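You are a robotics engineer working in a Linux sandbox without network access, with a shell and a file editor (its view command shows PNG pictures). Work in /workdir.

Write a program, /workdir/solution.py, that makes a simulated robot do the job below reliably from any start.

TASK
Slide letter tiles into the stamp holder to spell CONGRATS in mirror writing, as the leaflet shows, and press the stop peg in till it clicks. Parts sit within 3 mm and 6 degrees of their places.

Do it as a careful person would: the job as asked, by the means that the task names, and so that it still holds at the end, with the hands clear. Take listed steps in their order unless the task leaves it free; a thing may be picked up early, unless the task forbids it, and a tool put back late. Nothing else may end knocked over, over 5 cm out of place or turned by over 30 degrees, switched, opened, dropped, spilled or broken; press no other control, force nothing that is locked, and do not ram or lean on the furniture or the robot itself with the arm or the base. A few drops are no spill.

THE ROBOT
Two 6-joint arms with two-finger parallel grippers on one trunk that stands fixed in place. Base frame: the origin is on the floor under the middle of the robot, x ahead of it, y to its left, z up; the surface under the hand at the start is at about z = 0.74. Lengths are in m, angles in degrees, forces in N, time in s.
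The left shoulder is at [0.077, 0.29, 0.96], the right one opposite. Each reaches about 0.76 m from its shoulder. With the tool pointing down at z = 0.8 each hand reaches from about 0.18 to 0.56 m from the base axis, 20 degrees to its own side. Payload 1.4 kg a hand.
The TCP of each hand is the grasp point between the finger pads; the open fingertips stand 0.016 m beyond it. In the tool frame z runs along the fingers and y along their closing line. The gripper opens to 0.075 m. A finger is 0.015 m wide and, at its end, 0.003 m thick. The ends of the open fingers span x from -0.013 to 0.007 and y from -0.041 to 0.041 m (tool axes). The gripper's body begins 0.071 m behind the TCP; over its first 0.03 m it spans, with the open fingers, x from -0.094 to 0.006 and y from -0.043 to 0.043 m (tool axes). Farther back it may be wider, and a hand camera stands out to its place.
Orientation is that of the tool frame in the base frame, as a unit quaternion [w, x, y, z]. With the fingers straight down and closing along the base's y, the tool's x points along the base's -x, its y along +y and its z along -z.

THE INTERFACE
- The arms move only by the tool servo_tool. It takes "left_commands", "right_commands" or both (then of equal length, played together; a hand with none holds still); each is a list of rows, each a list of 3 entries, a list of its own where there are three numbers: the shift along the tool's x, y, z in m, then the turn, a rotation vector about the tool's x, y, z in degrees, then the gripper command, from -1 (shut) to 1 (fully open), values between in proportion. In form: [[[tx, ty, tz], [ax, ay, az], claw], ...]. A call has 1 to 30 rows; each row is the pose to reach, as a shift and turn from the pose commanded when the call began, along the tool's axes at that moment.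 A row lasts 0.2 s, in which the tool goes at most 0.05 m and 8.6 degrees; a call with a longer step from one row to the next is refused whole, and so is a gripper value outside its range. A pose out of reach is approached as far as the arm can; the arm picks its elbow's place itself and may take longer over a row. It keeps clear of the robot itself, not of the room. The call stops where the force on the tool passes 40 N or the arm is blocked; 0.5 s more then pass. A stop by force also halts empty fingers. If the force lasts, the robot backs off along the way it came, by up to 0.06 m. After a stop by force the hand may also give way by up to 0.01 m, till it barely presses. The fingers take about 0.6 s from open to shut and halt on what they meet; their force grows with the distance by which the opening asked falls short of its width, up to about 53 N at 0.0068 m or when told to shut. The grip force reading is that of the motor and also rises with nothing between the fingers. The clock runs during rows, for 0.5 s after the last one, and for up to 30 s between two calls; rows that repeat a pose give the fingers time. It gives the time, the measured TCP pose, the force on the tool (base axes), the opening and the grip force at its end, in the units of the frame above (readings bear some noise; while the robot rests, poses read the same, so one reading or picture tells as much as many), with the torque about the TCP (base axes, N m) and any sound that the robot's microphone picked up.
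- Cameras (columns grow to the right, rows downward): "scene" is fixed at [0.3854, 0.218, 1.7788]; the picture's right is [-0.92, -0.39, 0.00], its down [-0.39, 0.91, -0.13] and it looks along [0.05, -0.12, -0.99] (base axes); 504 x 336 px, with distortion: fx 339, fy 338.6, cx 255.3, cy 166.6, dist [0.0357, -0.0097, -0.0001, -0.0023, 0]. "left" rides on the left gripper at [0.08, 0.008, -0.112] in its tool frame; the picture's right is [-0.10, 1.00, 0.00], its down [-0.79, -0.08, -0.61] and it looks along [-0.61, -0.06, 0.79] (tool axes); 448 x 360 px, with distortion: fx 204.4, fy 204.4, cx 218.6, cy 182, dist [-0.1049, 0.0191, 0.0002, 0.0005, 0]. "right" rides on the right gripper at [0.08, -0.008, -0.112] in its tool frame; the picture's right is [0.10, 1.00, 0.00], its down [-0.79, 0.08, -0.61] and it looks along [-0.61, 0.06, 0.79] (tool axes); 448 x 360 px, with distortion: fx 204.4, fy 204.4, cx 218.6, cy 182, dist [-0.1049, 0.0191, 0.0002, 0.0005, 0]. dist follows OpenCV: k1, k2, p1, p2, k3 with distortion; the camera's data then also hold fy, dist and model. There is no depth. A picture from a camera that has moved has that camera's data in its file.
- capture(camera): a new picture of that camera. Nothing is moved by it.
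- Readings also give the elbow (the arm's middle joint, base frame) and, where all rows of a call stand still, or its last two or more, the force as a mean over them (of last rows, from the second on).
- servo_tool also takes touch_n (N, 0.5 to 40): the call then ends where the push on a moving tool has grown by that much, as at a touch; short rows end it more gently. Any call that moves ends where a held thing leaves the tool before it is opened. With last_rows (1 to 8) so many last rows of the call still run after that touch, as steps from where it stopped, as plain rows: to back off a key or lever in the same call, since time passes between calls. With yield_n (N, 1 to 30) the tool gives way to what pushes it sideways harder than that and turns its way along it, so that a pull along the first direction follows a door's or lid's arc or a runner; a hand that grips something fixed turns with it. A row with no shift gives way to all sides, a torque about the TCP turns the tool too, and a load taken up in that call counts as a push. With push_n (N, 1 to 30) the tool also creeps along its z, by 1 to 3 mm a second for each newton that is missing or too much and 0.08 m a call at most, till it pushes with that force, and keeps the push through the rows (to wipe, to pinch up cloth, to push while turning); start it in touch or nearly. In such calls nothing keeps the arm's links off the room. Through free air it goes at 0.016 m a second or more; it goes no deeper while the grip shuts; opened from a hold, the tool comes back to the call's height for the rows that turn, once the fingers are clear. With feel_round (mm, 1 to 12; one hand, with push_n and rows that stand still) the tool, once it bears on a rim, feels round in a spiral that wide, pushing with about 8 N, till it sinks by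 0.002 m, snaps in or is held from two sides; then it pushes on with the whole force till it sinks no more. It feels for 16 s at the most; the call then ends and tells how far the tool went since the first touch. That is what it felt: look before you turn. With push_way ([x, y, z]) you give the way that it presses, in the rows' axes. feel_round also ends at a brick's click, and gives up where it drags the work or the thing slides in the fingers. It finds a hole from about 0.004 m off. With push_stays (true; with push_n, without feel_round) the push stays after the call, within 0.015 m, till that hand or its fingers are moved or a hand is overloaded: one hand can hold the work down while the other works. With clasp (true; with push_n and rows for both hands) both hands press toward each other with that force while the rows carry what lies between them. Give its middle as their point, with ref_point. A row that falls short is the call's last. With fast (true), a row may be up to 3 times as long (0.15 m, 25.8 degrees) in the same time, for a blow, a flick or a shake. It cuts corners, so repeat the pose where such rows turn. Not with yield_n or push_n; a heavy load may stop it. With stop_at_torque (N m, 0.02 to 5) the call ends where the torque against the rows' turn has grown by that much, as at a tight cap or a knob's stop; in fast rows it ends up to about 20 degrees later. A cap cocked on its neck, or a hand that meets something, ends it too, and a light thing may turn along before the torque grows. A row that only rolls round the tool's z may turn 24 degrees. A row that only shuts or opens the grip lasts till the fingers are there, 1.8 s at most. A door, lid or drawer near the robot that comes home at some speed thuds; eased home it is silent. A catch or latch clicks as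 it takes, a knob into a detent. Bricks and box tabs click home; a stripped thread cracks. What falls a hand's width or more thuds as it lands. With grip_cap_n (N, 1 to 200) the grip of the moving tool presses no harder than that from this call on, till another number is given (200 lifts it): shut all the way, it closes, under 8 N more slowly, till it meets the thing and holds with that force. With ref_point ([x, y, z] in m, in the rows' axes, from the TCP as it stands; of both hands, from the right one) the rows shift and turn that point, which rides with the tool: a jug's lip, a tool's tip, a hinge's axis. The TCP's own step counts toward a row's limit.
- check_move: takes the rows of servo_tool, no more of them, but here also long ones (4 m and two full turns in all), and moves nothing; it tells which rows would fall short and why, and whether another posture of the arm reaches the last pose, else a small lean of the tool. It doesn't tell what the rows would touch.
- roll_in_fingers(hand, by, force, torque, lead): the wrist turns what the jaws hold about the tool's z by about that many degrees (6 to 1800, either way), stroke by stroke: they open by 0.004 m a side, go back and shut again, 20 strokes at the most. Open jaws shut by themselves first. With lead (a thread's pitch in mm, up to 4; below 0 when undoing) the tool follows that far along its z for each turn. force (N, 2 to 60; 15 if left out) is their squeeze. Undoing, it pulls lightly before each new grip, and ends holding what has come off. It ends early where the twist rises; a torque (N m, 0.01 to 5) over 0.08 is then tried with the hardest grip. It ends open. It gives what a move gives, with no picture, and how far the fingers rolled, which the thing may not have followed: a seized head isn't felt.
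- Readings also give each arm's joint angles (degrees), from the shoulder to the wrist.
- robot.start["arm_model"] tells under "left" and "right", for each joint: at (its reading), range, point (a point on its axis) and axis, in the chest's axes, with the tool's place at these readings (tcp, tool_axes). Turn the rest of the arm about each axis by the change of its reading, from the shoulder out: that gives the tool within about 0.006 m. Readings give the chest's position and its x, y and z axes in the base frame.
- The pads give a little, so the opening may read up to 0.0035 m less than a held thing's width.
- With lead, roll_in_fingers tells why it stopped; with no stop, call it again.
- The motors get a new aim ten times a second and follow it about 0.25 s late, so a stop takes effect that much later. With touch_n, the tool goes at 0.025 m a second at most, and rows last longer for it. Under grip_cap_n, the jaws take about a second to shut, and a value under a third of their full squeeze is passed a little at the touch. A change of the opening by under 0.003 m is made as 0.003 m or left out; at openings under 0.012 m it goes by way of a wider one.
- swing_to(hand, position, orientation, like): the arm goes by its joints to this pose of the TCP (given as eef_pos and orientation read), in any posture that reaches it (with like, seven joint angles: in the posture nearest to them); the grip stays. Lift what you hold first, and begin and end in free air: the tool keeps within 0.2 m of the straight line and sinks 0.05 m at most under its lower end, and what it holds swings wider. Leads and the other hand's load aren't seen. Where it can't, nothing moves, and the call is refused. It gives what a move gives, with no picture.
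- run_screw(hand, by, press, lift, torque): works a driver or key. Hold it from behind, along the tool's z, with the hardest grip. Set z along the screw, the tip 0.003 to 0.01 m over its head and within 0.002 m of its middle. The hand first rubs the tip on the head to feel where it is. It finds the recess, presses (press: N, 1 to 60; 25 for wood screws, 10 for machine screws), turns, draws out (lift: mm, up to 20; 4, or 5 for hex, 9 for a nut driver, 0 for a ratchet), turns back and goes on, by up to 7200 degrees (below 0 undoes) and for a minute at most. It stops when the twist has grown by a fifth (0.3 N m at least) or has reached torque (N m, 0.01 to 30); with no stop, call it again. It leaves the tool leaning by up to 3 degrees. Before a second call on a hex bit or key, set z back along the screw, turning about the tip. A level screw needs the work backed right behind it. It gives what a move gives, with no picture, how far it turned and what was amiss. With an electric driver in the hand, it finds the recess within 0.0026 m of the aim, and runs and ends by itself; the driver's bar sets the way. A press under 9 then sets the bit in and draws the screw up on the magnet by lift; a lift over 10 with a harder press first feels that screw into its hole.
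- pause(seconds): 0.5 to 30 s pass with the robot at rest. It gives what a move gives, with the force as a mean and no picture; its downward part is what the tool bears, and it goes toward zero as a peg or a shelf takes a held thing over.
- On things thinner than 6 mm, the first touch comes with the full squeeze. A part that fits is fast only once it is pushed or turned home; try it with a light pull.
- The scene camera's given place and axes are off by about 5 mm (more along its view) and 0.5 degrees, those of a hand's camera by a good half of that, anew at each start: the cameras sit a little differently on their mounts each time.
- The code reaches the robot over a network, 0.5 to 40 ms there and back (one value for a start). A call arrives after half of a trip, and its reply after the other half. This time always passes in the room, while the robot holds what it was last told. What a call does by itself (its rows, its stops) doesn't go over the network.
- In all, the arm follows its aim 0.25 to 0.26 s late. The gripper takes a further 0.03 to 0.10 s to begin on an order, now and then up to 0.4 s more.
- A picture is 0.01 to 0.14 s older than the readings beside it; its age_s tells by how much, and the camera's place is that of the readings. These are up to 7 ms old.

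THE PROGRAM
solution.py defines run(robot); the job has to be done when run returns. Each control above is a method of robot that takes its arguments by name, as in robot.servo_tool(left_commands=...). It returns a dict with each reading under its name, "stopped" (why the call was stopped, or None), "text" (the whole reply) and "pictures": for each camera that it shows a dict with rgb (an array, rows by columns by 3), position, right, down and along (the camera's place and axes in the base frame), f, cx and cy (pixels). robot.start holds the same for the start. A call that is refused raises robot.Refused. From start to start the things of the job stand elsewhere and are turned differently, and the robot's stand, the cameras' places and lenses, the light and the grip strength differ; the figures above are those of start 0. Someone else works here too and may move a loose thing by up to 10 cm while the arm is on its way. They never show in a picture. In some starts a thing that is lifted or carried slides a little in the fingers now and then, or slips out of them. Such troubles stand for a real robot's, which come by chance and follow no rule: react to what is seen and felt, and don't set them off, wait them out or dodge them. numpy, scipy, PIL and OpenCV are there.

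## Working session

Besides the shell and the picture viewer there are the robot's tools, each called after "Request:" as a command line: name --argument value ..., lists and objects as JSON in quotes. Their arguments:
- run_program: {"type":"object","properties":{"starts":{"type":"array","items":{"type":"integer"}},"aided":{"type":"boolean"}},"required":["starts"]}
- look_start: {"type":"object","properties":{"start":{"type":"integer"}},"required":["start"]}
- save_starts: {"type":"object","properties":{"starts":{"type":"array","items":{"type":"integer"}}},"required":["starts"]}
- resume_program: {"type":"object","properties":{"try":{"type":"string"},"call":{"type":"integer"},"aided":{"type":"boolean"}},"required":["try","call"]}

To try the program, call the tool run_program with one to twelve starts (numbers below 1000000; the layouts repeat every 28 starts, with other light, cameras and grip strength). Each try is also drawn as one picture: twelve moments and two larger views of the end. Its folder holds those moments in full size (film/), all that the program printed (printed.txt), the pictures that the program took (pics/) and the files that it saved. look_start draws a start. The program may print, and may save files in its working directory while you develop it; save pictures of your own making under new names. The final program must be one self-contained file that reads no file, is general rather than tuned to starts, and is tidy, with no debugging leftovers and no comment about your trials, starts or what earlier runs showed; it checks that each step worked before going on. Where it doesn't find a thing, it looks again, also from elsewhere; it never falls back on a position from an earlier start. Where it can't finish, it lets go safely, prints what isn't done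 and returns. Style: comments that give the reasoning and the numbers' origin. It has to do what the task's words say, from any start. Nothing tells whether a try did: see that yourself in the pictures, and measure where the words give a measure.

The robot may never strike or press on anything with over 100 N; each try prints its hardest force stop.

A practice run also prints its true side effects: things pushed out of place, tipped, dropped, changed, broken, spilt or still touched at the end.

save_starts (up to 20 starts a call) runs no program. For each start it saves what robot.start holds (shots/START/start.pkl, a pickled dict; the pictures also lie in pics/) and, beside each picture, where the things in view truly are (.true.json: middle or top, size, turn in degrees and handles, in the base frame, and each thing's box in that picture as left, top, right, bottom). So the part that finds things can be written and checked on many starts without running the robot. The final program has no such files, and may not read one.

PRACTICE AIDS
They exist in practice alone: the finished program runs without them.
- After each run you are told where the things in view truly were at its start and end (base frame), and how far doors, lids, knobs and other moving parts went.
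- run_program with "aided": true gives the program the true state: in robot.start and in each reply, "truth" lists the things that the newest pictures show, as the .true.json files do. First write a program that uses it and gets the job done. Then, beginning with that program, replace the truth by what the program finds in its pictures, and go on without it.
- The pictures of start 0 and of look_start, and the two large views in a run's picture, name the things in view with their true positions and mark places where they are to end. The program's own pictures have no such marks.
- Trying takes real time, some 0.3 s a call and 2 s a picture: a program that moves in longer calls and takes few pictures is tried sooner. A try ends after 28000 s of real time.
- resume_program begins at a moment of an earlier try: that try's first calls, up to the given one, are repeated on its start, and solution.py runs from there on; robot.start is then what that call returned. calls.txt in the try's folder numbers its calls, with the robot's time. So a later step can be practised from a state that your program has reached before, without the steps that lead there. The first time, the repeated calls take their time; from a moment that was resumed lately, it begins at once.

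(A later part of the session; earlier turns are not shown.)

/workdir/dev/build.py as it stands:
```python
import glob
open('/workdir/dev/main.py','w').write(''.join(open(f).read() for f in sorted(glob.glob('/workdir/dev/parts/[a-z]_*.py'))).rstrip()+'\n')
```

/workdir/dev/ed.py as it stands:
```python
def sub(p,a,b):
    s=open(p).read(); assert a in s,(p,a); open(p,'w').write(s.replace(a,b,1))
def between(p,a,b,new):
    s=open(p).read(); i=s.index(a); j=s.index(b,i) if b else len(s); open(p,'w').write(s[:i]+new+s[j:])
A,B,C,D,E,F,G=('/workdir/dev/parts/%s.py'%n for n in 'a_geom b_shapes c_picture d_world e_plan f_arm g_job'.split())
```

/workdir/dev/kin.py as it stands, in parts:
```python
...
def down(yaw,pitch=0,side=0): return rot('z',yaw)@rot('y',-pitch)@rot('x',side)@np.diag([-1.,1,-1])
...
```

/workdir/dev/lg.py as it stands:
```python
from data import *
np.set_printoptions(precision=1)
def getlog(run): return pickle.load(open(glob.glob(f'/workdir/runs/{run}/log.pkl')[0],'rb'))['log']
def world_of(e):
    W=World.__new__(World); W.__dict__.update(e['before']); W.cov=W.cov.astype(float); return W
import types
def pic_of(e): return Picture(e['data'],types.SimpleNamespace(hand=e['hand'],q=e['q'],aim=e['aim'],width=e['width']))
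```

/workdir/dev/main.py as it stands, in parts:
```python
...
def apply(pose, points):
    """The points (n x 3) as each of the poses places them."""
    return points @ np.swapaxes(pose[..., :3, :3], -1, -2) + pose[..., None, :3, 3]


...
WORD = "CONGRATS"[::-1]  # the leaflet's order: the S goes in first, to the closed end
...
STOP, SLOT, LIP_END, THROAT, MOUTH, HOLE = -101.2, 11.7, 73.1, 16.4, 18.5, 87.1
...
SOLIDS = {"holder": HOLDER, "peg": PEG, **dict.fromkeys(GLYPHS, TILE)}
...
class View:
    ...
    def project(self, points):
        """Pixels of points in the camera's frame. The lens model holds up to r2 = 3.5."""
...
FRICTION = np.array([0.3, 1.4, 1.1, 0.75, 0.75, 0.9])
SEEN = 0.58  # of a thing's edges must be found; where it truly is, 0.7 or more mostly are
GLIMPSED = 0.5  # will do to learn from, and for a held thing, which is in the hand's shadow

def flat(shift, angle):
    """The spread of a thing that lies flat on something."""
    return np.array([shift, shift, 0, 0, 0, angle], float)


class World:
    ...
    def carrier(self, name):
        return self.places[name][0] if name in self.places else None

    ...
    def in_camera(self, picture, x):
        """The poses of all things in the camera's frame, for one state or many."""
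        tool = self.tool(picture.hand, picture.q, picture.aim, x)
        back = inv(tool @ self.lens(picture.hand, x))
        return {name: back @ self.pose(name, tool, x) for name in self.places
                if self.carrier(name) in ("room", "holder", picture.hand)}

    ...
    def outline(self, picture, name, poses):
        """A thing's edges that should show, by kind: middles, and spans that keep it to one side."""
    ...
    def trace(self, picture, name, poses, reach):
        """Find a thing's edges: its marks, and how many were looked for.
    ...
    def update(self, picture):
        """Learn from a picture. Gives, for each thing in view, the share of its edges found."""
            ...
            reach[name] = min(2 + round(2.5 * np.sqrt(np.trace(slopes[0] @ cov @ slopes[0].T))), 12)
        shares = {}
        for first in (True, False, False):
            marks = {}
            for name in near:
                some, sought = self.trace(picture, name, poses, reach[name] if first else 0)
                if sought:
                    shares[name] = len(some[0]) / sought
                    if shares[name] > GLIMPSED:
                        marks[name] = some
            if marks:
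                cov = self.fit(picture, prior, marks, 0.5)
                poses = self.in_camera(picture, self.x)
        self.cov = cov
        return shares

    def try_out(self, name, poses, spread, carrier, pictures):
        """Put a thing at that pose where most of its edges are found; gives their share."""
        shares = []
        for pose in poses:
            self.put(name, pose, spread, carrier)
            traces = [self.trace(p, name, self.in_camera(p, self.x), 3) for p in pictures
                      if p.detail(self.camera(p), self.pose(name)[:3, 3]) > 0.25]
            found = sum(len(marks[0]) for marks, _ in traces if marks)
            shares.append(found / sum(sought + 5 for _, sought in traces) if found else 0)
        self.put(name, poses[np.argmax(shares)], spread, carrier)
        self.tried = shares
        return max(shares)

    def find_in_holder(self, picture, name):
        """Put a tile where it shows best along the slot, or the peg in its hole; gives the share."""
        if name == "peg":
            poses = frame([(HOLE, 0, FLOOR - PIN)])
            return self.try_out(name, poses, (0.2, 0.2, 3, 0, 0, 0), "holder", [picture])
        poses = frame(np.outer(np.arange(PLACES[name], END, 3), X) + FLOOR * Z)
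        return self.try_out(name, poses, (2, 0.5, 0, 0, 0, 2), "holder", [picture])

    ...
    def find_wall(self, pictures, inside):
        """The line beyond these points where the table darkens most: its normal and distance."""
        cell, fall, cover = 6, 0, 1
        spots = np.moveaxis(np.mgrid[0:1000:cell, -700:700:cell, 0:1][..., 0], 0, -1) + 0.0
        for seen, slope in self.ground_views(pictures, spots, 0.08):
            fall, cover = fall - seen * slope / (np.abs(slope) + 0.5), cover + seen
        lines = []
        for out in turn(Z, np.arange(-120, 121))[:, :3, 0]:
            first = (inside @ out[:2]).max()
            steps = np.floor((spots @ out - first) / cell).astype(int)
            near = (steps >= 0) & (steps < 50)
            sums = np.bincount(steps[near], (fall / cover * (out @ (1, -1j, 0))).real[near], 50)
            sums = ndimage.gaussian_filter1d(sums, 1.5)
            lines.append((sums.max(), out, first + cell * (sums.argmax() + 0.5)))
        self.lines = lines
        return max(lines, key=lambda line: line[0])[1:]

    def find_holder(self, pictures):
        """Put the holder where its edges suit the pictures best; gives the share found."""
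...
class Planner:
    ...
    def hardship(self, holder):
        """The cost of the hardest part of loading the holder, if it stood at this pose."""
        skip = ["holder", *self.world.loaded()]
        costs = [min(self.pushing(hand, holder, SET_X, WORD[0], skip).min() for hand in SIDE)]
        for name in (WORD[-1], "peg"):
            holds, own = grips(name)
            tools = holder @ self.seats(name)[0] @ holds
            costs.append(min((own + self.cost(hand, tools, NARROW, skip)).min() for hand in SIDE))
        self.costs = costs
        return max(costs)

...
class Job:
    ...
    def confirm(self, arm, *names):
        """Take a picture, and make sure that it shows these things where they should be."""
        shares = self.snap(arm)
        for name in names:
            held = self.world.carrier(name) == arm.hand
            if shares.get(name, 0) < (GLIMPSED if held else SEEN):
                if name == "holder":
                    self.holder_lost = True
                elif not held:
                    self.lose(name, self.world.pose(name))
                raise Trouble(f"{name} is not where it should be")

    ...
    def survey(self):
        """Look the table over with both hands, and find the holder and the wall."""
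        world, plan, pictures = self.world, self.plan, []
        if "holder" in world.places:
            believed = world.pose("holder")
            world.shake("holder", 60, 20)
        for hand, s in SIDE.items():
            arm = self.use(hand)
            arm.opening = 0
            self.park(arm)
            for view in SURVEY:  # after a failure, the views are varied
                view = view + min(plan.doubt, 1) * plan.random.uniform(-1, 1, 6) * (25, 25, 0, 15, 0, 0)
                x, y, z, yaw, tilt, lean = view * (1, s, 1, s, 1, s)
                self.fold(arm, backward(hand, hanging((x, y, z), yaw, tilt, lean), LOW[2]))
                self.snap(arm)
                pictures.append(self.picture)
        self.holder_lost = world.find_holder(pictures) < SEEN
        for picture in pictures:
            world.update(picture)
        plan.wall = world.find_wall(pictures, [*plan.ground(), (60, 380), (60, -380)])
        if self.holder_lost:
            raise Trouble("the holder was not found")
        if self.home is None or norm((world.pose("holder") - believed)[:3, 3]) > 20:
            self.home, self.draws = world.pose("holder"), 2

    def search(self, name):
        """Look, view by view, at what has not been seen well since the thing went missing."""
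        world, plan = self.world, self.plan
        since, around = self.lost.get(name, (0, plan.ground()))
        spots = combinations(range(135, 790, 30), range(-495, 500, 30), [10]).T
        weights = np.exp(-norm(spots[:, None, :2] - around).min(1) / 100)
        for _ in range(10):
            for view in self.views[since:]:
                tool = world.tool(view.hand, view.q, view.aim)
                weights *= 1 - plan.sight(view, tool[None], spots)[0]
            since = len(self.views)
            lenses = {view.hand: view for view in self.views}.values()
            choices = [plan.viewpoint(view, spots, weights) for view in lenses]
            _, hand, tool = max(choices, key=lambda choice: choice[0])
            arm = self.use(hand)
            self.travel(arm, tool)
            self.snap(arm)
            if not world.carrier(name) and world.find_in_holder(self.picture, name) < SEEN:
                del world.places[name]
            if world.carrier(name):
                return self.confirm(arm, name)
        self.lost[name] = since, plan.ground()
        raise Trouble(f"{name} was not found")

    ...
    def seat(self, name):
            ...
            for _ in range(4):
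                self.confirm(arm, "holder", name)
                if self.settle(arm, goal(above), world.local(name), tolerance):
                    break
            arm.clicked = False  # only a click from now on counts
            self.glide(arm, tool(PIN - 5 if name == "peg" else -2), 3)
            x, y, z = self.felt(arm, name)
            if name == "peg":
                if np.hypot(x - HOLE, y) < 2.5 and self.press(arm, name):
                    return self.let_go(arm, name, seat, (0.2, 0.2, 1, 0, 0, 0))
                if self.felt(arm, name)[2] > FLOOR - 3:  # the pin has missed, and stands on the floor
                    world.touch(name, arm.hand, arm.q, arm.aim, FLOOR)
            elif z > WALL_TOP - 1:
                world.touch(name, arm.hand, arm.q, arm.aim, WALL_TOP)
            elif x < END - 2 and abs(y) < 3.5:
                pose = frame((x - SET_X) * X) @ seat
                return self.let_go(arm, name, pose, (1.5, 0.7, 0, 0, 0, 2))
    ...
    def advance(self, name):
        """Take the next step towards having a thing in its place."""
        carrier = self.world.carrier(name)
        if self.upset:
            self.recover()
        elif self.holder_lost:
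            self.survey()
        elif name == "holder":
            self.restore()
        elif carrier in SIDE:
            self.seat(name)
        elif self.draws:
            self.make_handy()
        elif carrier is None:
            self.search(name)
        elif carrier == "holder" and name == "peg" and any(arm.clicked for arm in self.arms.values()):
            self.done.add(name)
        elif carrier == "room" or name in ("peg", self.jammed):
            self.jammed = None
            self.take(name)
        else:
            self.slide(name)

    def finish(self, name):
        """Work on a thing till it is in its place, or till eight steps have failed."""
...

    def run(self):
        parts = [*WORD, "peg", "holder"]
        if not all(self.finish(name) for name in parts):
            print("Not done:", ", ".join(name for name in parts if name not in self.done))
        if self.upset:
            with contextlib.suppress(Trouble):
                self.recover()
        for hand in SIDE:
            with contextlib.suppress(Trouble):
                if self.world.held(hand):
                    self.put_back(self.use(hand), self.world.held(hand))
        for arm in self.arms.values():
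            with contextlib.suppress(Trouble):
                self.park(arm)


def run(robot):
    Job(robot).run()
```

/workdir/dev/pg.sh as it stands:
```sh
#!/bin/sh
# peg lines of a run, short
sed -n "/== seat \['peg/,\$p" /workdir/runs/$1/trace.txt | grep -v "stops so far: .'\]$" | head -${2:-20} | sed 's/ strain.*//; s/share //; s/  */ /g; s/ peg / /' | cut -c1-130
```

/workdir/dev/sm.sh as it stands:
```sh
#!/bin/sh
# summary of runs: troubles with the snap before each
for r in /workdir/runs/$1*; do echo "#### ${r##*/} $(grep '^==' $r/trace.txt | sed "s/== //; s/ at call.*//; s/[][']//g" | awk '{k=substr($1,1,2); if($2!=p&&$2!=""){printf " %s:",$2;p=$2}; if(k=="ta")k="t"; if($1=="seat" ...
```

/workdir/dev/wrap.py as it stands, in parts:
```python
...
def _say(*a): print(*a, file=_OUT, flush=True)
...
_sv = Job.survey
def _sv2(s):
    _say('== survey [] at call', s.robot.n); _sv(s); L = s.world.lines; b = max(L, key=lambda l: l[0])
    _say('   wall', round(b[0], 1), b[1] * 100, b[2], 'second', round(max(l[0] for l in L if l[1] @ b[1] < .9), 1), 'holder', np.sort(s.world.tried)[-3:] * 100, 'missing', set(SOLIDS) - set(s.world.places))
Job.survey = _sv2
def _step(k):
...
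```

```bash
cd /workdir; sh dev/sm.sh 030; for s in 52 51; do sh dev/pg.sh 030_start$s 14; done
```

```text
#### 030_start39 su, S:se,t,dr,se,t,s,p, T:t,s,p, A:t,s,p, R:t,s,p, G:t,s,p, N:t,s,p, O:t,s,p, C:t,s,p, peg:t,s,pr,
  call 596 servo_tool ['heard: snap']
end {}
cpu 51 calls 604
#### 030_start44 su, S:se,t,dr,se,t,s,re,su,s,re,su,s,st,t,s,p, T:t,s,p, A:t,s,p, R:t,s,p, G:t,s,st,t,s,p, N:t,s,p, O:t,s,p, C:t,s,p, peg:t,s,pr,
 144 seat l S w20.8 share 0.85 h 0.56 est [101.5 -4.3 37.1 0.2 1.8 179.5] true [101.6 -3.6] z36 yaw0 tilt1 << holder ?
 218 seat l S w20.8 share 0.92 h 0.54 est [ 100.8 0. 22.8 -0.2 0.1 -179.7] true [100.8 0.8] z20 yaw0 tilt4 << holder ?
  call 788 servo_tool ['heard: snap']
end {}
cpu 85 calls 796
#### 030_start47 su, S:t,s,p, T:t,s,p, A:t,s,p, R:t,s,p, G:t,re,t,dr,t,s,p, N:t,s,p, O:t,s,p, C:t,s,p, peg:t,s,pr,
 288 approach r G w54.4 share -1.00 h -1.00 est [364.8 -28.7 0. 0. 0. 67.9] true [375.1 -37.2] z0 yaw88 tilt0 << G ?
  call 544 servo_tool ['heard: snap']
end {}
cpu 48 calls 551
#### 030_start48 su, S:se,t,dr,se,t,s,p, T:t,s,p, A:t,s,p, R:t,s,p, G:t,s,st,t,re,se,t,s,p, N:t,s,p, O:t,s,p, C:t,s,p, peg:t,s,pr,
 364 approach r G w53.8 share 0.00 h 0.86 est [188.2 -4. 0. 0. 0. 74.3] true [166.1 -87. ] z0 yaw107 tilt0 << G ?
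  call 628 servo_tool ['heard: snap']
end {}
cpu 54 calls 636
#### 030_start49 su, S:t,s,p, T:t,s,p, A:t,s,p, R:se,t,dr,se,t,s,st,t,s,p, G:t,s,p, N:t,s,p, O:t,s,p, C:t,dr,se,t,s,p, peg:t,s,pr,
  call 626 servo_tool ['heard: snap']
end {}
cpu 50 calls 634
#### 030_start51 su, S:se,t,s,p, T:t,s,p, A:t,s,p, R:t,s,p, G:t,s,p, N:t,s,p, O:t,s,p, C:t,s,p, peg:t,s,pr,
  call 571 servo_tool ['heard: snap', 'stopped in row 4 (right hand): the force on the tool passed its limit at 40 N (the readings are from after the 
end {}
cpu 44 calls 578
#### 030_start52 su, S:se,t,s,p, T:t,s,p, A:t,s,p, R:t,s,p, G:t,s,p, N:t,s,p, O:t,s,p, C:t,s,p, peg:t,s,pr,
  call 512 servo_tool ['heard: snap']
end {}
cpu 48 calls 520
#### 030_start53 su, S:t,s,p, T:t,t,s,p, A:t,s,p, R:t,s,p, G:t,s,p, N:t,s,p, O:t,s,p, C:t,s,p, peg:t,s,pr,
  call 565 servo_tool ['heard: snap']
end {}
cpu 49 calls 573
== seat ['peg'] at call 496
 499 seat r w20.2 0.96 h 0.96 est [ 91.9 1.7 41.1 -0.1 -0.3 -179.9] true [90.8 2.4] z41 yaw-57 tilt0 F [-1.1 -0.6 1.6]
 502 seat r w20.2 1.00 h 1.00 est [ 91.3 1.3 19.4 0.2 0.3 179.7] true [90.2 1.5] z20 yaw-57 tilt1 F [ 1. -0.5 1.8]
 505 seat r w20.2 1.00 h 0.98 est [ 87.8 -0.1 17.2 1.2 0.7 178.8] true [86.8 0.2] z17 yaw-58 tilt1 F [-0.2 -0.4 1.7]
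 508 seat r w20.2 1.00 h 1.00 est [ 88.9 0.1 13. -0.3 0.6 179.6] true [88.2 0.5] z12 yaw-58 tilt3 F [-4.6 -4.2 2.3]
== press ['peg'] at call 508
 call 512 servo_tool ['heard: snap']
 517 let_go r w38.4 1.00 h 0.97 est [ 87.1 0.1 5.1 0. 0. 180. ] true [88.2 0.5] z6 yaw-58 tilt3 F [-0.5 -0.7 -2.6]
end {}
cpu 48 calls 520
== seat ['peg'] at call 535
 538 seat r w20.1 0.96 h 0.96 est [ 92.9 3.7 41. 0.1 -0.1 179. ] true [91.6 4.5] z41 yaw8 tilt0 F [0.2 0.5 1.4]
 541 seat r w20.1 0.96 h 0.95 est [ 91.8 3.2 17.8 -0.1 -0.3 179.8] true [90.7 4.1] z18 yaw9 tilt1 F [ 2. -0.2 0.8]
 544 seat r w20.1 1.00 h 0.90 est [ 87.7 -0.9 17.5 -0.5 0.4 -179.5] true [86.4 -0.5] z18 yaw10 tilt1 F [ 0.4 -0.7 1.7]
 547 seat r w20.1 1.00 h 0.88 est [ 87.9 -0.9 17.2 -0.4 0.4 -179. ] true [86.4 -0.5] z17 yaw10 tilt1 F [ 0.4 -0.2 0.8]
 557 seat r w20.1 0.96 h 0.97 est [ 86.8 -0.5 20.8 -1.5 0.2 -179.7] true [85.9 0.4] z21 yaw10 tilt1 F [ 3.7 3.2 -1.3]
 563 seat r w20.1 0.96 h 0.98 est [ 87.6 -0.1 13.2 0.2 0.2 179.7] true [86.8 0.8] z14 yaw9 tilt1 F [-4.7 -3.4 2. ]
== press ['peg'] at call 563
 call 571 servo_tool ['heard: snap', 'stopped in row 4 (right hand): the force on the tool passed its limit at 40 N (the readings 
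 575 let_go r w38.4 1.00 h 0.96 est [ 87.1 0.1 5.4 0. 0. 180. ] true [86.8 0.8] z6 yaw9 tilt0 F [-0.2 -0.1 -2.8]
end {}
cpu 44 calls 578
```

```bash
cd /workdir/dev; grep -h -B1 "trouble holder is not" ../runs/0[123]*/trace.txt | grep -v "^!!\|^--" | sed 's/  */ /g; s/ F .*//' | cut -c1-130; cat > fh.py <<'E'
from lg import *
import cv2
# whole pictures: sought edges of the holder (red), found (green), after the update
ims=[]
for a in sys.argv[1:]:
    if '_' in a: L={e['n']:e for e in getlog(a) if e['kind']=='snap'}; continue
    e=L[int(a)]; W=world_of(e); P=pic_of(e); sh=W.update(P); poses=W.in_camera(P,W.x)
    im=cv2.resize((255*(np.asarray(e['data']['rgb'])[...,::-1]/255.)**0.7).astype(np.uint8),None,fx=2,fy=2,interpolation=cv2.INTER_CUBIC)
    for kind,pts,sp in W.outline(P,'holder',poses):
        for u in P.project(apply(poses['holder'],pts)): cv2.circle(im,tuple(np.round(2*u+.5).astype(int)),2,(0,0,255),-1)
    m,s=W.trace(P,'holder',poses,0)
    for u in m[2]: cv2.circle(im,tuple(np.round(2*u+.5).astype(int)),2,(0,255,0),-1)
    im=im[::-1,::-1][200:640].copy(); cv2.putText(im,f'{a} {sh.get("holder",-1):.2f} of {s}',(4,20),0,0.7,(0,255,255),2); ims.append(im)
if len(ims)%2: ims.append(ims[0]*0)
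cv2.imwrite('m.png',np.vstack([np.hstack(ims[i:i+2]) for i in range(0,len(ims),2)]))
E
python fh.py 030_start44 144 218
```

```text
 434 seat r peg w22.3 share 0.90 h 0.43 est [ 86. -3.8 32.5 0.3 -1.2 -179.3] true [87.1 1.1] z33 yaw-45 tilt6
 498 draw_holder r w75.0
 161 slide l T w54.0 share 0.11 h 0.13 est [105.4 0.3 14. 0. 0. -0.3] true [104.4 0.9] z14 yaw0 tilt0
 72 clasp r holder w74.7 share 0.11 h 0.11 est [ 0. 0. 0. 0. 0. -0.] true [0. 0.] z0 yaw0 tilt0
 216 slide l S w54.0 share 0.64 h 0.38 est [103.9 -0.9 14. 0. 0. 0. ] true [101.2 -1.1] z14 yaw6 tilt0
1062 seat l peg w20.4 share 0.83 h 0.57 est [93.7 -0. 14.2 -0.2 -2.8 0.2] true [84.2 0.1] z12 yaw-124 tilt6
 68 clasp l holder w74.9 share 0.33 h 0.33 est [0. 0. 0. 0. 0. 0.] true [0. 0.] z0 yaw0 tilt0
 920 seat l peg w20.6 share 0.86 h 0.19 est [87. 9.1 19.1 2.4 2.9 0.3] true [89.1 -0.1] z15 yaw-81 tilt9
1095 clasp l holder w73.9 share 0.23 h 0.23 est [-0. -0. 0. 0. 0. -0.] true [0. 0.] z0 yaw0 tilt0
 456 seat l G w20.9 share 0.85 h 0.56 est [105.4 -4.6 19.8 -0.6 0.3 -0.4] true [104.4 -4.9] z20 yaw-1 tilt1
 144 seat l S w20.8 share 0.85 h 0.56 est [101.5 -4.3 37.1 0.2 1.8 179.5] true [101.6 -3.6] z36 yaw0 tilt1
 218 seat l S w20.8 share 0.92 h 0.54 est [ 100.8 0. 22.8 -0.2 0.1 -179.7] true [100.8 0.8] z20 yaw0 tilt4
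```

View /workdir/dev/m.png

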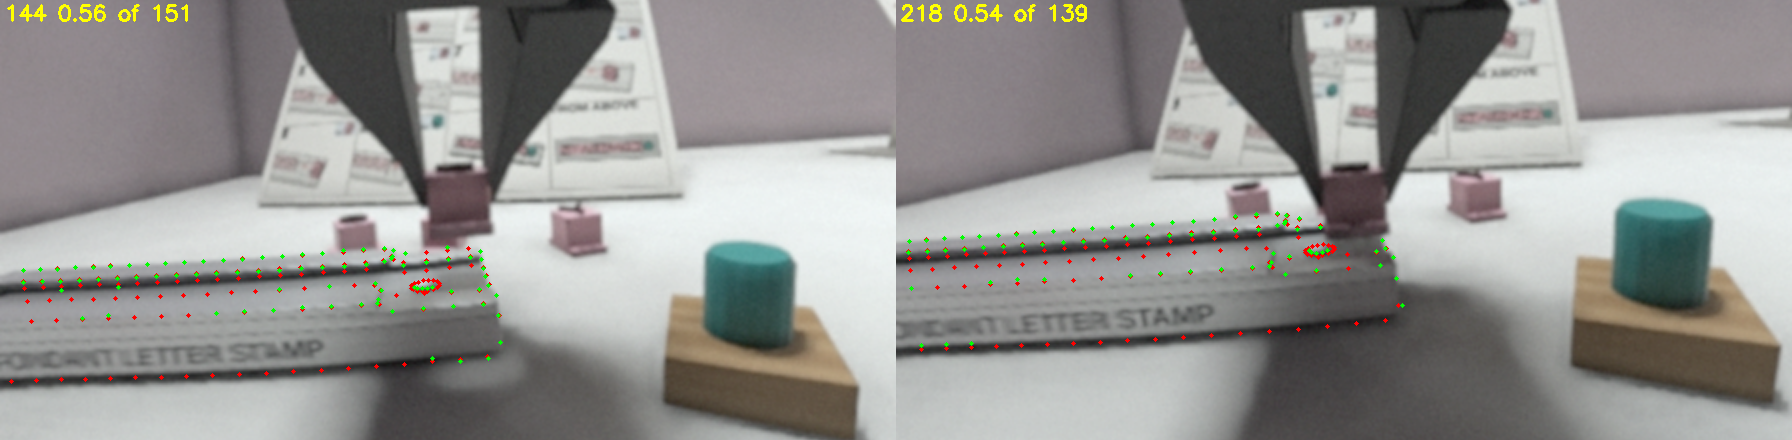

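```bash
cd /workdir/dev; python - <<'E'
from ed import *
sub(G,'''            held = self.world.carrier(name) == arm.hand
            if shares.get(name, 0) < (GLIMPSED if held else SEEN):
                if name == "holder":
                    self.holder_lost = True
                elif not held:
''','''            if shares.get(name, 0) <= SEEN:
                if name == "holder":
                    self.holder_lost = True
                elif self.world.carrier(name) != arm.hand:
''')
between(D,'SEEN = 0.58','\n\ndef flat','''# Where a thing truly is, 0.7 or more of its edges are found, or 0.55 in deep shadow or
# from low down. To be found among many trial poses takes more than to be seen again.
SEEN, FOUND = 0.5, 0.58
''')
sub(D,'> GLIMPSED:','> SEEN:')
sub(G,'world.find_holder(pictures) < SEEN','world.find_holder(pictures) < FOUND')
sub(G,'world.find_in_holder(self.picture, name) < SEEN','world.find_in_holder(self.picture, name) < FOUND')
sub(G,'np.hypot(x - HOLE, y) < 2.5','np.hypot(x - HOLE, y) < 2')
sub(D,'        self.tried = shares\n','')
sub(D,'        self.lines = lines\n','')
sub(E,'        self.costs = costs\n','')
between(G,'    def run(self):','        if self.upset:\n            with','''    def run(self):
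        """Go through the leaflet's steps. However they end, empty the hands and fold them away."""
        parts = [*WORD, "peg"]
        if not all(self.finish(name) for name in parts):
            print("Not put in:", ", ".join(name for name in parts if name not in self.done))
        elif not self.finish("holder"):
            print("The holder is loaded, but not back where it stood")
''')
W='/workdir/dev/wrap.py'
between(W,"    _say('== survey [] at call'","Job.survey = _sv2","""    _say('== survey [] at call', s.robot.n); _sv(s)
    _say('   wall', 0, s.plan.wall[0] * 100, s.plan.wall[1], 'missing', set(SOLIDS) - set(s.world.places))
""")
E
python build.py; awk 'length>100{print FILENAME":"FNR": "$0}' parts/*.py | sed 's/^parts\///' ; python -m pyflakes main.py 2>&1 | head; python -m pycodestyle --version
```

```text
b_shapes.py:65:         gaps = [np.maximum.reduceat(self.heights(some), self.firsts, -1).min(-1) for some in batches]
c_picture.py:121:         return (list(GLYPHS)[letter], pose, score.max()) if score.max() > 0.72 and lead > 0.06 else None
c_picture.py:130:         wood = np.mean(self.sample(self.red - self.blue, ring) > 0.25 * self.sample(self.light, ring))
c_picture.py:131:         return ("peg", pose, wood) if wood > 0.4 and self.misfit(camera, blob, PEG, pose) < 0.12 else None
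c_picture.py:138:         share = self.sample(self.red, pixels).sum() / (np.sum(self.sample(self.light, pixels) + 8) + 1)
c_picture.py:151:             return ndimage.gaussian_filter1d(profile, sigma / STEP, 1, order, mode="nearest") / STEP**order
d_world.py:8:     "sag": ((0, 0.045, 0.04, 0.5, 0.8, 0), (0, 0.04, 0.08, 0.3, 0.4, 0)),  # degrees per N m of weight
d_world.py:68:         shifts = shift * across, shift / 5 * np.cross(normal, across), np.radians(angle) * np.cross(PINCH, normal)
d_world.py:74:             return apply(self.pose(name, self.tool(hand, q, aim, x), x), SOLIDS[name].corners)[..., 2].min(-1) - 0.3
d_world.py:143:         poses = self.in_camera(picture, np.vstack([self.x, self.x + 1e-3 * np.eye(len(self.x))[free]]))
d_world.py:223:         keep &= picture.gripper.entry(lens[:3, 3], apply(lens @ poses[name], points), -0.5 if held else 3) > 1
d_world.py:231:         """A thing's edges that should show, by kind: middles, and spans that keep it to one side."""
d_world.py:235:             # Seen close and from low down, the raised letter's flanks mislead; the top's rim doesn't.
d_world.py:245:                 keep = (solid.entry(eye, points, -0.1) > 0.999) & (outer & inner | (kind != "crease"))
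d_world.py:249:                 keep &= np.isinf(self.entry(poses, name, points + 2 * across, other, 0))  # pink on pink
d_world.py:261:             pixels, a, b = (picture.project(apply(poses[name], points + s * spans)) for s in (0, -0.5, 0.5))
d_world.py:265:             found.append([v[norm(spans) * norm(b - a) > 3] for v in (points, pixels, normals, strength, swells)])
d_world.py:272:         votes = np.tanh(strength / 3)[n, np.round((shifts @ normals.T - offsets[0]) / STEP).astype(int)]
d_world.py:285:         offset = offsets[k] + STEP / 2 * (after - before) / np.maximum(2 * peak - before - after, 1e-6)
d_world.py:286:         return [v[good] for v in (points, normals, pixels + normals * offset[:, None], swells)], len(points)
d_world.py:292:         now = np.append(picture.q, 10 * (picture.aim - picture.q) * (np.abs(picture.aim - picture.q) > 2 * FRICTION))
d_world.py:301:         if self.held(hand):  # it may slide; but a picture tells its turn less well than the grip does
d_world.py:308:         near = [name for name, pose in poses.items() if picture.shows(apply(pose, SOLIDS[name].corners)).any()
d_world.py:311:         for name, (_, slopes) in self.linearise(picture, {name: np.zeros((1, 3)) for name in near}).items():
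d_world.py:341:         """Put a tile where it shows best along the slot, or the peg in its hole; gives the share."""
d_world.py:355:             dx, dy = np.gradient(np.log(picture.sample(picture.light, picture.project(points)) + 12))
d_world.py:382:         edges = ndimage.gaussian_filter(edges / cover, 0.8) - ndimage.gaussian_filter(edges / cover, 4)
e_plan.py:129:                 gaps = hand.distance(apply(inv(local[near]), solid.corners)), solid.distance(apply(local[near], hand.corners))
e_plan.py:156:         costs = {hand: cost + self.doubt * self.random.random(cost.shape) for hand, cost in costs.items()}
e_plan.py:174:             half = self.world.tool(hand, (self.world.joints(hand, up) + self.world.joints(hand, over)) / 2)
e_plan.py:191:         """Where a thing goes into the holder, in the holder's frame, each way round that will do."""
e_plan.py:228:         poses = poses[(self.room_at(poses[:, :3, 3], [name]) > 36) & (self.beyond(poses[:, :3, 3], False) < 0)][:250]
e_plan.py:231:         rough = cost + np.min([(later[other] + self.strain(other, poses[:, None] @ holds)).min(1) for other in SIDE], 0)
e_plan.py:233:         cost = cost[best] + np.min([(later[other] + self.cost(other, poses[best, None] @ holds, NARROW, [name])).min(1)
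e_plan.py:258:             + 3 * self.blind(hand, tools @ BACK, name) + (tilt**2 + lean**2) / 40**2 for hand in SIDE})
e_plan.py:346:         x, y, z, yaw, tilt, lean = self.random.uniform((200, -400, 70, -110, -25, -25), (700, 400, 160, 110, 35, 25), (2000, 6)).T
e_plan.py:350:         worth = np.concatenate([self.sight(view, some, spots) @ weights for some in np.array_split(tools, 20)])
g_job.py:74:         """How far each joint's command must run ahead to exert a force (N) at a point of the tool."""
g_job.py:115:                 view = view + min(plan.doubt, 1) * plan.random.uniform(-1, 1, 6) * (25, 25, 0, 15, 0, 0)
g_job.py:336:                 if self.felt(arm, name)[2] > FLOOR - 3:  # the pin has missed, and stands on the floor
g_job.py:452:         elif carrier == "holder" and name == "peg" and any(arm.clicked for arm in self.arms.values()):
python3.13: No module named pyflakes
python3.13: No module named pycodestyle
```

```bash
cd /workdir; wc -l dev/parts/*.py; awk 'length>100{print FILENAME":"FNR}' dev/parts/*.py | wc -l; cat dev/build.py; cat dev/mk.sh; cat dev/parts/a_geom.py
```

```text
  158 dev/parts/a_geom.py
  166 dev/parts/b_shapes.py
  165 dev/parts/c_picture.py
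  402 dev/parts/d_world.py
  355 dev/parts/e_plan.py
  107 dev/parts/f_arm.py
  493 dev/parts/g_job.py
 1846 total
41
import glob
open('/workdir/dev/main.py','w').write(''.join(open(f).read() for f in sorted(glob.glob('/workdir/dev/parts/[a-z]_*.py'))).rstrip()+'\n')
#!/bin/sh
cd /workdir; python dev/build.py; cat dev/main.py dev/wrap.py > solution.py; python -c "import ast;ast.parse(open('solution.py').read())" && python -c "import solution" 
"""Set CONGRATS in mirror writing in the stamp holder and lock it with the stop peg.

The arms are soft and read their pose wrongly by degrees, while a tile fits the holder
with under 2 mm to spare. So one Kalman filter (World) learns the arms' errors and the
things' places together from the hand cameras, and every step is aimed, and afterwards
checked, by a picture.

Lengths are in mm and angles in degrees. The room frame is the base frame, but with
z counted from the table top.
"""
import contextlib
import itertools

import cv2
import numpy as np
from scipy import ndimage
from scipy.spatial import ConvexHull
from scipy.spatial.transform import Rotation

# ---------------------------------------------------------------------------- poses

X, Y, Z = np.eye(3)
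TABLE = 740 * Z


def frame(position=(0, 0, 0), rotation=(0, 0, 0)):
    """4 x 4 poses from positions and rotation vectors; leading axes broadcast."""
    p, r = np.broadcast_arrays(np.asarray(position, float), np.asarray(rotation, float))
    pose = np.zeros(p.shape[:-1] + (4, 4))
    turned = Rotation.from_rotvec(np.radians(r.reshape(-1, 3))).as_matrix()
    pose[..., :3, :3] = turned.reshape(p.shape + (3,))
    pose[..., :3, 3] = p
    pose[..., 3, 3] = 1
    return pose


def turn(axis, angle):
    return frame(rotation=np.multiply.outer(angle, axis))


def twist(pose):
    """The position and rotation vector of poses, as six numbers."""
    r = Rotation.from_matrix(pose[..., :3, :3].reshape(-1, 3, 3)).as_rotvec(degrees=True)
    return np.concatenate([pose[..., :3, 3], r.reshape(pose.shape[:-2] + (3,))], -1)


def apply(pose, points):
    """The points (n x 3) as each of the poses places them."""
    return points @ np.swapaxes(pose[..., :3, :3], -1, -2) + pose[..., None, :3, 3]


def heading(pose):
    return np.degrees(np.arctan2(pose[..., 1, 0], pose[..., 0, 0]))


def norm(v):
    return np.linalg.norm(v, axis=-1)


def unit(v):
    return v / np.maximum(norm(v), 1e-9)[..., None]


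inv = np.linalg.inv


def hanging(position, yaw, tilt=0, lean=0):
    """Tool poses with the fingers down and the camera looking towards yaw.

    tilt swings the fingertips towards yaw, about their closing line; lean sideways.
    """
    return frame(position) @ turn(Z, yaw) @ turn(-Y, tilt) @ turn(X, lean) @ turn(Y, 180)


# ----------------------------------------------------------------------- kinematics

# The chain of robot.start["arm_model"], restated with all joints at zero: turntable,
# shoulder, elbow, wrist pitch, wrist yaw, roll. The limits leave room for friction.
SIDE = {"left": 1, "right": -1}
LINKS = np.array([(0, 0, 0), (20, 0, 0), (0, 0, 264), (-60, 0, 245), (0, 0, 74), (0, 0, 0)])
AXES = np.array([Z, Y, Y, Y, X, Z])
TCP = np.array([44, 0, 166.3])
LOW = np.array([-100, -40, 21, -84, -60, -114])
HIGH = np.array([100, 112, 165, 84, 60, 114])
# Rough masses (kg) and mass centres of the links. Only their proportions count: what
# a given load does to a joint is learned on the way.
MASSES = np.array([0, 1.5, 1.0, 0.45, 0.4, 0.7])
CENTRES = np.array([(0, 0, 0), (0, 0, 132), (-30, 0, 122), (0, 0, 52), (0, 0, 0), (5, 0, 60)])


def shoulder(hand):
    return np.array([60, 300 * SIDE[hand], 220.0])


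def chain(hand, q):
    """The frames of the six joints and of the tool."""
    frames = [frame(shoulder(hand))]
    for link, axis, angle in zip(LINKS, AXES, np.moveaxis(q, -1, 0)):
        frames.append(frames[-1] @ frame(link, np.multiply.outer(angle, axis)))
    return np.stack(frames[1:] + [frames[-1] @ frame(TCP)], -3)


def forward(hand, q):
    return chain(hand, q)[..., -1, :, :]


def backward(hand, pose, straightest):
    """Elbow-up joint angles. With the elbow at its straightest, the pose may fall short."""
    wrist = pose[..., :3, 3] - pose[..., :3, :3] @ TCP - shoulder(hand)
    table = np.degrees(np.arctan2(wrist[..., 1], wrist[..., 0]))
    m = turn(-Z, table) @ pose
    pitch = np.arctan2(m[..., 0, 2], m[..., 2, 2]) % (2 * np.pi)
    out = norm(wrist[..., :2]) - LINKS[1, 0] - LINKS[4, 2] * np.sin(pitch)
    up = wrist[..., 2] - LINKS[4, 2] * np.cos(pitch)
    upper, fore = norm(LINKS[2:4])
    crank = np.arctan2(-LINKS[3, 0], LINKS[3, 2])
    bend = np.arccos(np.clip((out**2 + up**2 - upper**2 - fore**2) / (2 * upper * fore), -1, 1))
    bend = np.maximum(bend, np.radians(straightest) - crank)
    lift = np.arctan2(out, up) - np.arctan2(fore * np.sin(bend), upper + fore * np.cos(bend))
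    elbow = bend + crank
    yaw, roll = -np.arcsin(np.clip(m[..., 1, 2], -1, 1)), np.arctan2(m[..., 1, 0], m[..., 1, 1])
    return np.stack([table, *np.degrees([lift, elbow, pitch - lift - elbow, yaw, roll])], -1)


def slack(q):
    """How far the joint nearest to its limit is from it."""
    return np.minimum(q - LOW, HIGH - q).min(-1)


def load(q):
    """The torque (N m) that the arm's weight puts on each joint."""
    frames = chain("left", q)[..., :6, :3, :]
    centres = np.einsum("...jab,jb->...ja", frames[..., :3], CENTRES) + frames[..., 3]
    moment = np.flip(np.cumsum(np.flip(MASSES[:, None] * centres, -2), -2), -2)
    moment -= np.cumsum(MASSES[::-1])[::-1, None] * frames[..., 3]
    return np.einsum("...ja,...jab,jb->...j", np.cross(moment, -9.81e-3 * Z), frames[..., :3], AXES)


def jacobian(hand, q, point):
    """How a frame fixed to the tool moves, in its own axes, per degree of each joint."""
    poses = forward(hand, q + np.vstack([np.zeros(6), 0.01 * np.eye(6)])) @ point
    return twist(inv(poses[0]) @ poses[1:]).T / 0.01


def room(position):
    return 1000 * np.array(position) - TABLE


def read_joints(hand, reply):
    """The joint angles read to 0.1 degrees only, so the finer TCP reading is blended in."""
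    j, s = reply[hand + "_joint angles"], -SIDE[hand]
    q = np.array([s * j[0], j[1], j[3], j[4], s * (j[5] - 90), s * j[6]])
    tool = forward(hand, q)
    moves = tool[:3, :3] @ jacobian(hand, q, np.eye(4))[:3]
    miss = room(reply[hand + "_eef_pos"]) - tool[:3, 3]
    return q + moves.T @ np.linalg.solve(moves @ moves.T + 3 * np.eye(3), miss)
```

```bash
cd /workdir; cat dev/parts/b_shapes.py
```

```text
# --------------------------------------------------------------------------- shapes
# All sizes were measured in calibrated close-ups. Each thing's origin is the middle of
# its underside.


def combinations(*ranges):
    return np.array(list(itertools.product(*ranges)), float).T


def box(x0, x1, y0, y1, z0, z1):
    return combinations((x0, x1), (y0, y1), (z0, z1)).T


def level(outline, z):
    return np.array([(x, y, z) for x, y in outline], float)


def prism(outline, z0, z1):
    return np.vstack([level(outline, z0), level(outline, z1)])


def arc(x, y, rx, ry, start=0, end=360):
    angles = np.radians(np.linspace(start, end, round(abs(end - start) / 22.5) + 1))
    return [(x + rx * np.cos(a), y + ry * np.sin(a)) for a in angles]


def bevelled(x, y):
    """A rectangle's closed outline, with 1 mm off its corners."""
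    side = [(x, 1 - y), (x, y - 1), (x - 1, y), (1 - x, y)]
    return side + [(-a, -b) for a, b in side] + side[:1]


def wires(outline, z0, z1):
    """All edges of the prism over a closed outline."""
    low, high = level(outline, z0), level(outline, z1)
    return [low, high, *zip(low[1:], high[1:])]


def pieces(lines, length):
    """Cut polylines into pieces of about this length; gives their middles and spans."""
    middles, spans = [], []
    for a, b in (pair for line in lines for pair in zip(line, line[1:])):
        a, span = np.array(a, float), np.subtract(b, a)
        n = max(1, round(norm(span) / length))
        middles += [a + span * (i + 0.5) / n for i in range(n)]
        spans += [span / n] * n
    return np.array(middles), np.array(spans)


class Solid:
    """A union of convex parts, each given by its corners."""

    def __init__(self, *parts):
        faces = [np.unique(ConvexHull(part).equations.round(5), axis=0) for part in parts]
        self.corners = np.vstack(parts)
        self.faces = np.vstack(faces)
        self.firsts = np.cumsum([0] + [len(f) for f in faces[:-1]])

    def heights(self, points):
        return points @ self.faces[:, :3].T + self.faces[:, 3]

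    def distance(self, points):
        """Negative inside; outside never more than the true distance."""
        batches = np.array_split(points.reshape(-1, 3), points.size // 9000 + 1)  # to spare memory
        gaps = [np.maximum.reduceat(self.heights(some), self.firsts, -1).min(-1) for some in batches]
        return np.concatenate(gaps).reshape(points.shape[:-1])

    def entry(self, eye, points, swell=0.0):
        """Where the rays from the eye (0) through the points (1) enter; inf if never."""
        a, b = self.heights(eye) - swell, self.heights(points) - swell
        t = a / np.where(a == b, -1e-9, a - b)
        enter = np.maximum.reduceat(np.where(a > b, t, -np.inf), self.firsts, -1)
        leave = np.minimum.reduceat(np.where(a > b, np.inf, t), self.firsts, -1)
        return np.where((enter < leave) & (leave > 0), enter, np.inf).min(-1)


# A tile is a pink cube on a foot that stands out along y, with a dark letter on top.
HALF, TILE_TOP, FOOT_Y, FOOT_TOP, LETTER_Z = 11, 20.4, 16, 3.4, 21.75
BODY, FOOT = bevelled(HALF, HALF), bevelled(HALF, FOOT_Y)
TILE_EDGES = pieces(wires(BODY, 0.3, TILE_TOP) + wires(FOOT, 0.3, FOOT_TOP), 5)
TILE_RIM = pieces([level(BODY, TILE_TOP)], 5)
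TILE = Solid(np.vstack([prism(BODY, 0.3, TILE_TOP), TILE_RIM[0]]), prism(FOOT, 0.3, FOOT_TOP))
# The middle lines of the letters, mirrored as on the tiles, upright along y. E and Y
# are spare tiles: they are known so as not to be taken for others.
STROKE = 2.6
HALF_S = [(-5.4, 5.3), (-3, 7.1), (0, 7.6), (3.2, 7.1), (5.8, 5), (6.2, 2.6), (4.2, 0.5), (0, 0)]
GLYPHS = {
    "S": [HALF_S, [(-x, -y) for x, y in HALF_S]],
    "T": [[(-6.6, 7.4), (6.6, 7.4)], [(0, 7.4), (0, -7.4)]],
    "A": [[(-7, -7.4), (-0.4, 7.4), (0.4, 7.4), (7, -7.4)], [(-5, -3.3), (5, -3.3)]],
    "R": [[(5.3, -7.4), (5.3, 7.5), *arc(-1.5, 3.6, 4.2, 3.9, 90, 270), (5.3, -0.3)],
          [(-1, -1), (-6, -7.4)]],
    "G": [[*arc(0.3, 0, 6.7, 7.5, 135, -178), (-0.2, -0.3)]],
    "N": [[(-6, 7.4), (-6, -7.4)], [(-5.3, -7.4), (5.3, 7.4)], [(6, 7.4), (6, -7.4)]],
    "O": [arc(0, 0, 6.7, 7.5)],
    "C": [arc(-0.3, 0, 6.7, 7.5, -135, 135)],
    "E": [[(-5, 7.5), (5.3, 7.5), (5.3, -7.5), (-5, -7.5)], [(5.3, 0), (-3.3, 0)]],
    "Y": [[(-6.3, 7.4), (0, -0.5), (6.3, 7.4)], [(0, -0.5), (0, -7.4)]],
}
GLYPH_LINES = {letter: pieces([level(line, LETTER_Z) for line in lines], 3)
               for letter, lines in GLYPHS.items()}
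REVERSIBLE = "SNO"  # these look the same upside down
WORD = "CONGRATS"[::-1]  # the leaflet's order: the S goes in first, to the closed end

# The holder is a T slot along x, closed at -x. At +x its lips are cut away, which leaves
# a flared bay for loading, with the peg's hole in its floor.
END, FLANK, FLOOR, WALL_TOP, LIP_TOP = 111, 29, 14, 18.1, 21
STOP, SLOT, LIP_END, THROAT, MOUTH, HOLE = -101.2, 11.7, 73.1, 16.4, 18.5, 87.1
LIP = [(STOP, SLOT), (67.6, SLOT), (LIP_END, 14.5), (LIP_END, FLANK), (-END, FLANK)]
WALL = [(LIP_END, FLANK), (LIP_END, THROAT), (END, MOUTH), (END, FLANK), (LIP_END, FLANK)]
MIRROR = np.array([1, -1, 1])
HALF_PARTS = [prism(LIP, WALL_TOP, LIP_TOP), prism(WALL, 0, WALL_TOP),
              box(-END, LIP_END, THROAT, FLANK, 0, WALL_TOP)]
HALF_LINES = [level([(STOP, 0), *LIP, (-END, 0)], LIP_TOP), level(LIP[:2], WALL_TOP),
              level(WALL, WALL_TOP), level([*WALL[1:3], (END, 0)], FLOOR),
              level([(-END, 0), (-END, FLANK), (END, FLANK), (END, 0)], 0),
              level([(STOP, 0), (STOP, SLOT)], FLOOR), prism([(END, MOUTH)], FLOOR, WALL_TOP),
              prism([(END, FLANK)], 0, WALL_TOP), prism([(-END, FLANK)], 0, LIP_TOP)]
HOLDER = Solid(box(-END, END, -FLANK, FLANK, 0, FLOOR), box(-END, STOP, -FLANK, FLANK, 0, LIP_TOP),
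               *HALF_PARTS, *(part * MIRROR for part in HALF_PARTS))
HOLDER_EDGES = pieces([*HALF_LINES, *(line * MIRROR for line in HALF_LINES),
                       level(arc(HOLE, 0, 5.5, 5.5), FLOOR)], 9)

PLACES = {name: -90 + 21.9 * i for i, name in enumerate(WORD)}  # shoulder to shoulder
ROW = Solid(box(-END, END, -HALF, HALF, FLOOR, FLOOR + TILE_TOP))  # the room for tiles

# The peg is a teal knob on a pin; it stands in a wooden block as high as the holder's floor.
PIN, KNOB, PEG_TOP = 8, 11, 29
PEG = Solid(prism(arc(0, 0, KNOB, KNOB), PIN, PEG_TOP), prism(arc(0, 0, 4, 4), 0, PIN))
PEG_EDGES = pieces(wires(arc(0, 0, KNOB, KNOB), PIN, PEG_TOP), 6)
BLOCK = Solid(prism(arc(0, 0, 29, 29), 0, FLOOR))  # 40 mm square, turned any way

SOLIDS = {"holder": HOLDER, "peg": PEG, **dict.fromkeys(GLYPHS, TILE)}
EDGES = {"holder": HOLDER_EDGES, "peg": PEG_EDGES, **dict.fromkeys(GLYPHS, TILE_EDGES)}

CORE = combinations((-7, 0, 7), (-7, 0, 7), (11, 17)).T  # well inside a tile, and the knob too

PINCH = 14 * Z  # about where the jaws hold a thing
TIP = 16  # the fingertips stand this far beyond the TCP
FULL_WIDTH = 75


def finger(width):
    """A wedge that thickens outwards and away from the camera, in tool axes."""
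    y = width / 2
    return np.vstack([box(-4, 6, y, y + 3, TIP, TIP), box(-55, 6, y, y + 28, -60, -60)])


def ribs(width, count):
    """This many points along each long edge of both fingers."""
    points = np.linspace(*np.split(finger(width), 2), count).reshape(-1, 3)
    return np.unique(np.vstack([points, points * MIRROR]), axis=0)


def gripper(width):
    """The fingers at this opening, their slides, the body and its motor."""
    y = width / 2 + 30
    return [finger(width), finger(width) * MIRROR, box(-60, 6, -y, y, -72, -58),
            box(-94, 6, -43, 43, -102, -68), box(-76, -12, -32, 32, -200, -100)]


# The plate that the arms stand on overhangs the table and hides what lies near it.
PLATE = Solid(box(-200, 182, -600, 600, 60, 107))
CAMERA = Rotation.from_rotvec([0, -0.65, 0]).apply(box(-17, 17, -26, 26, -17, 17)) + (88, 0, -122)
```

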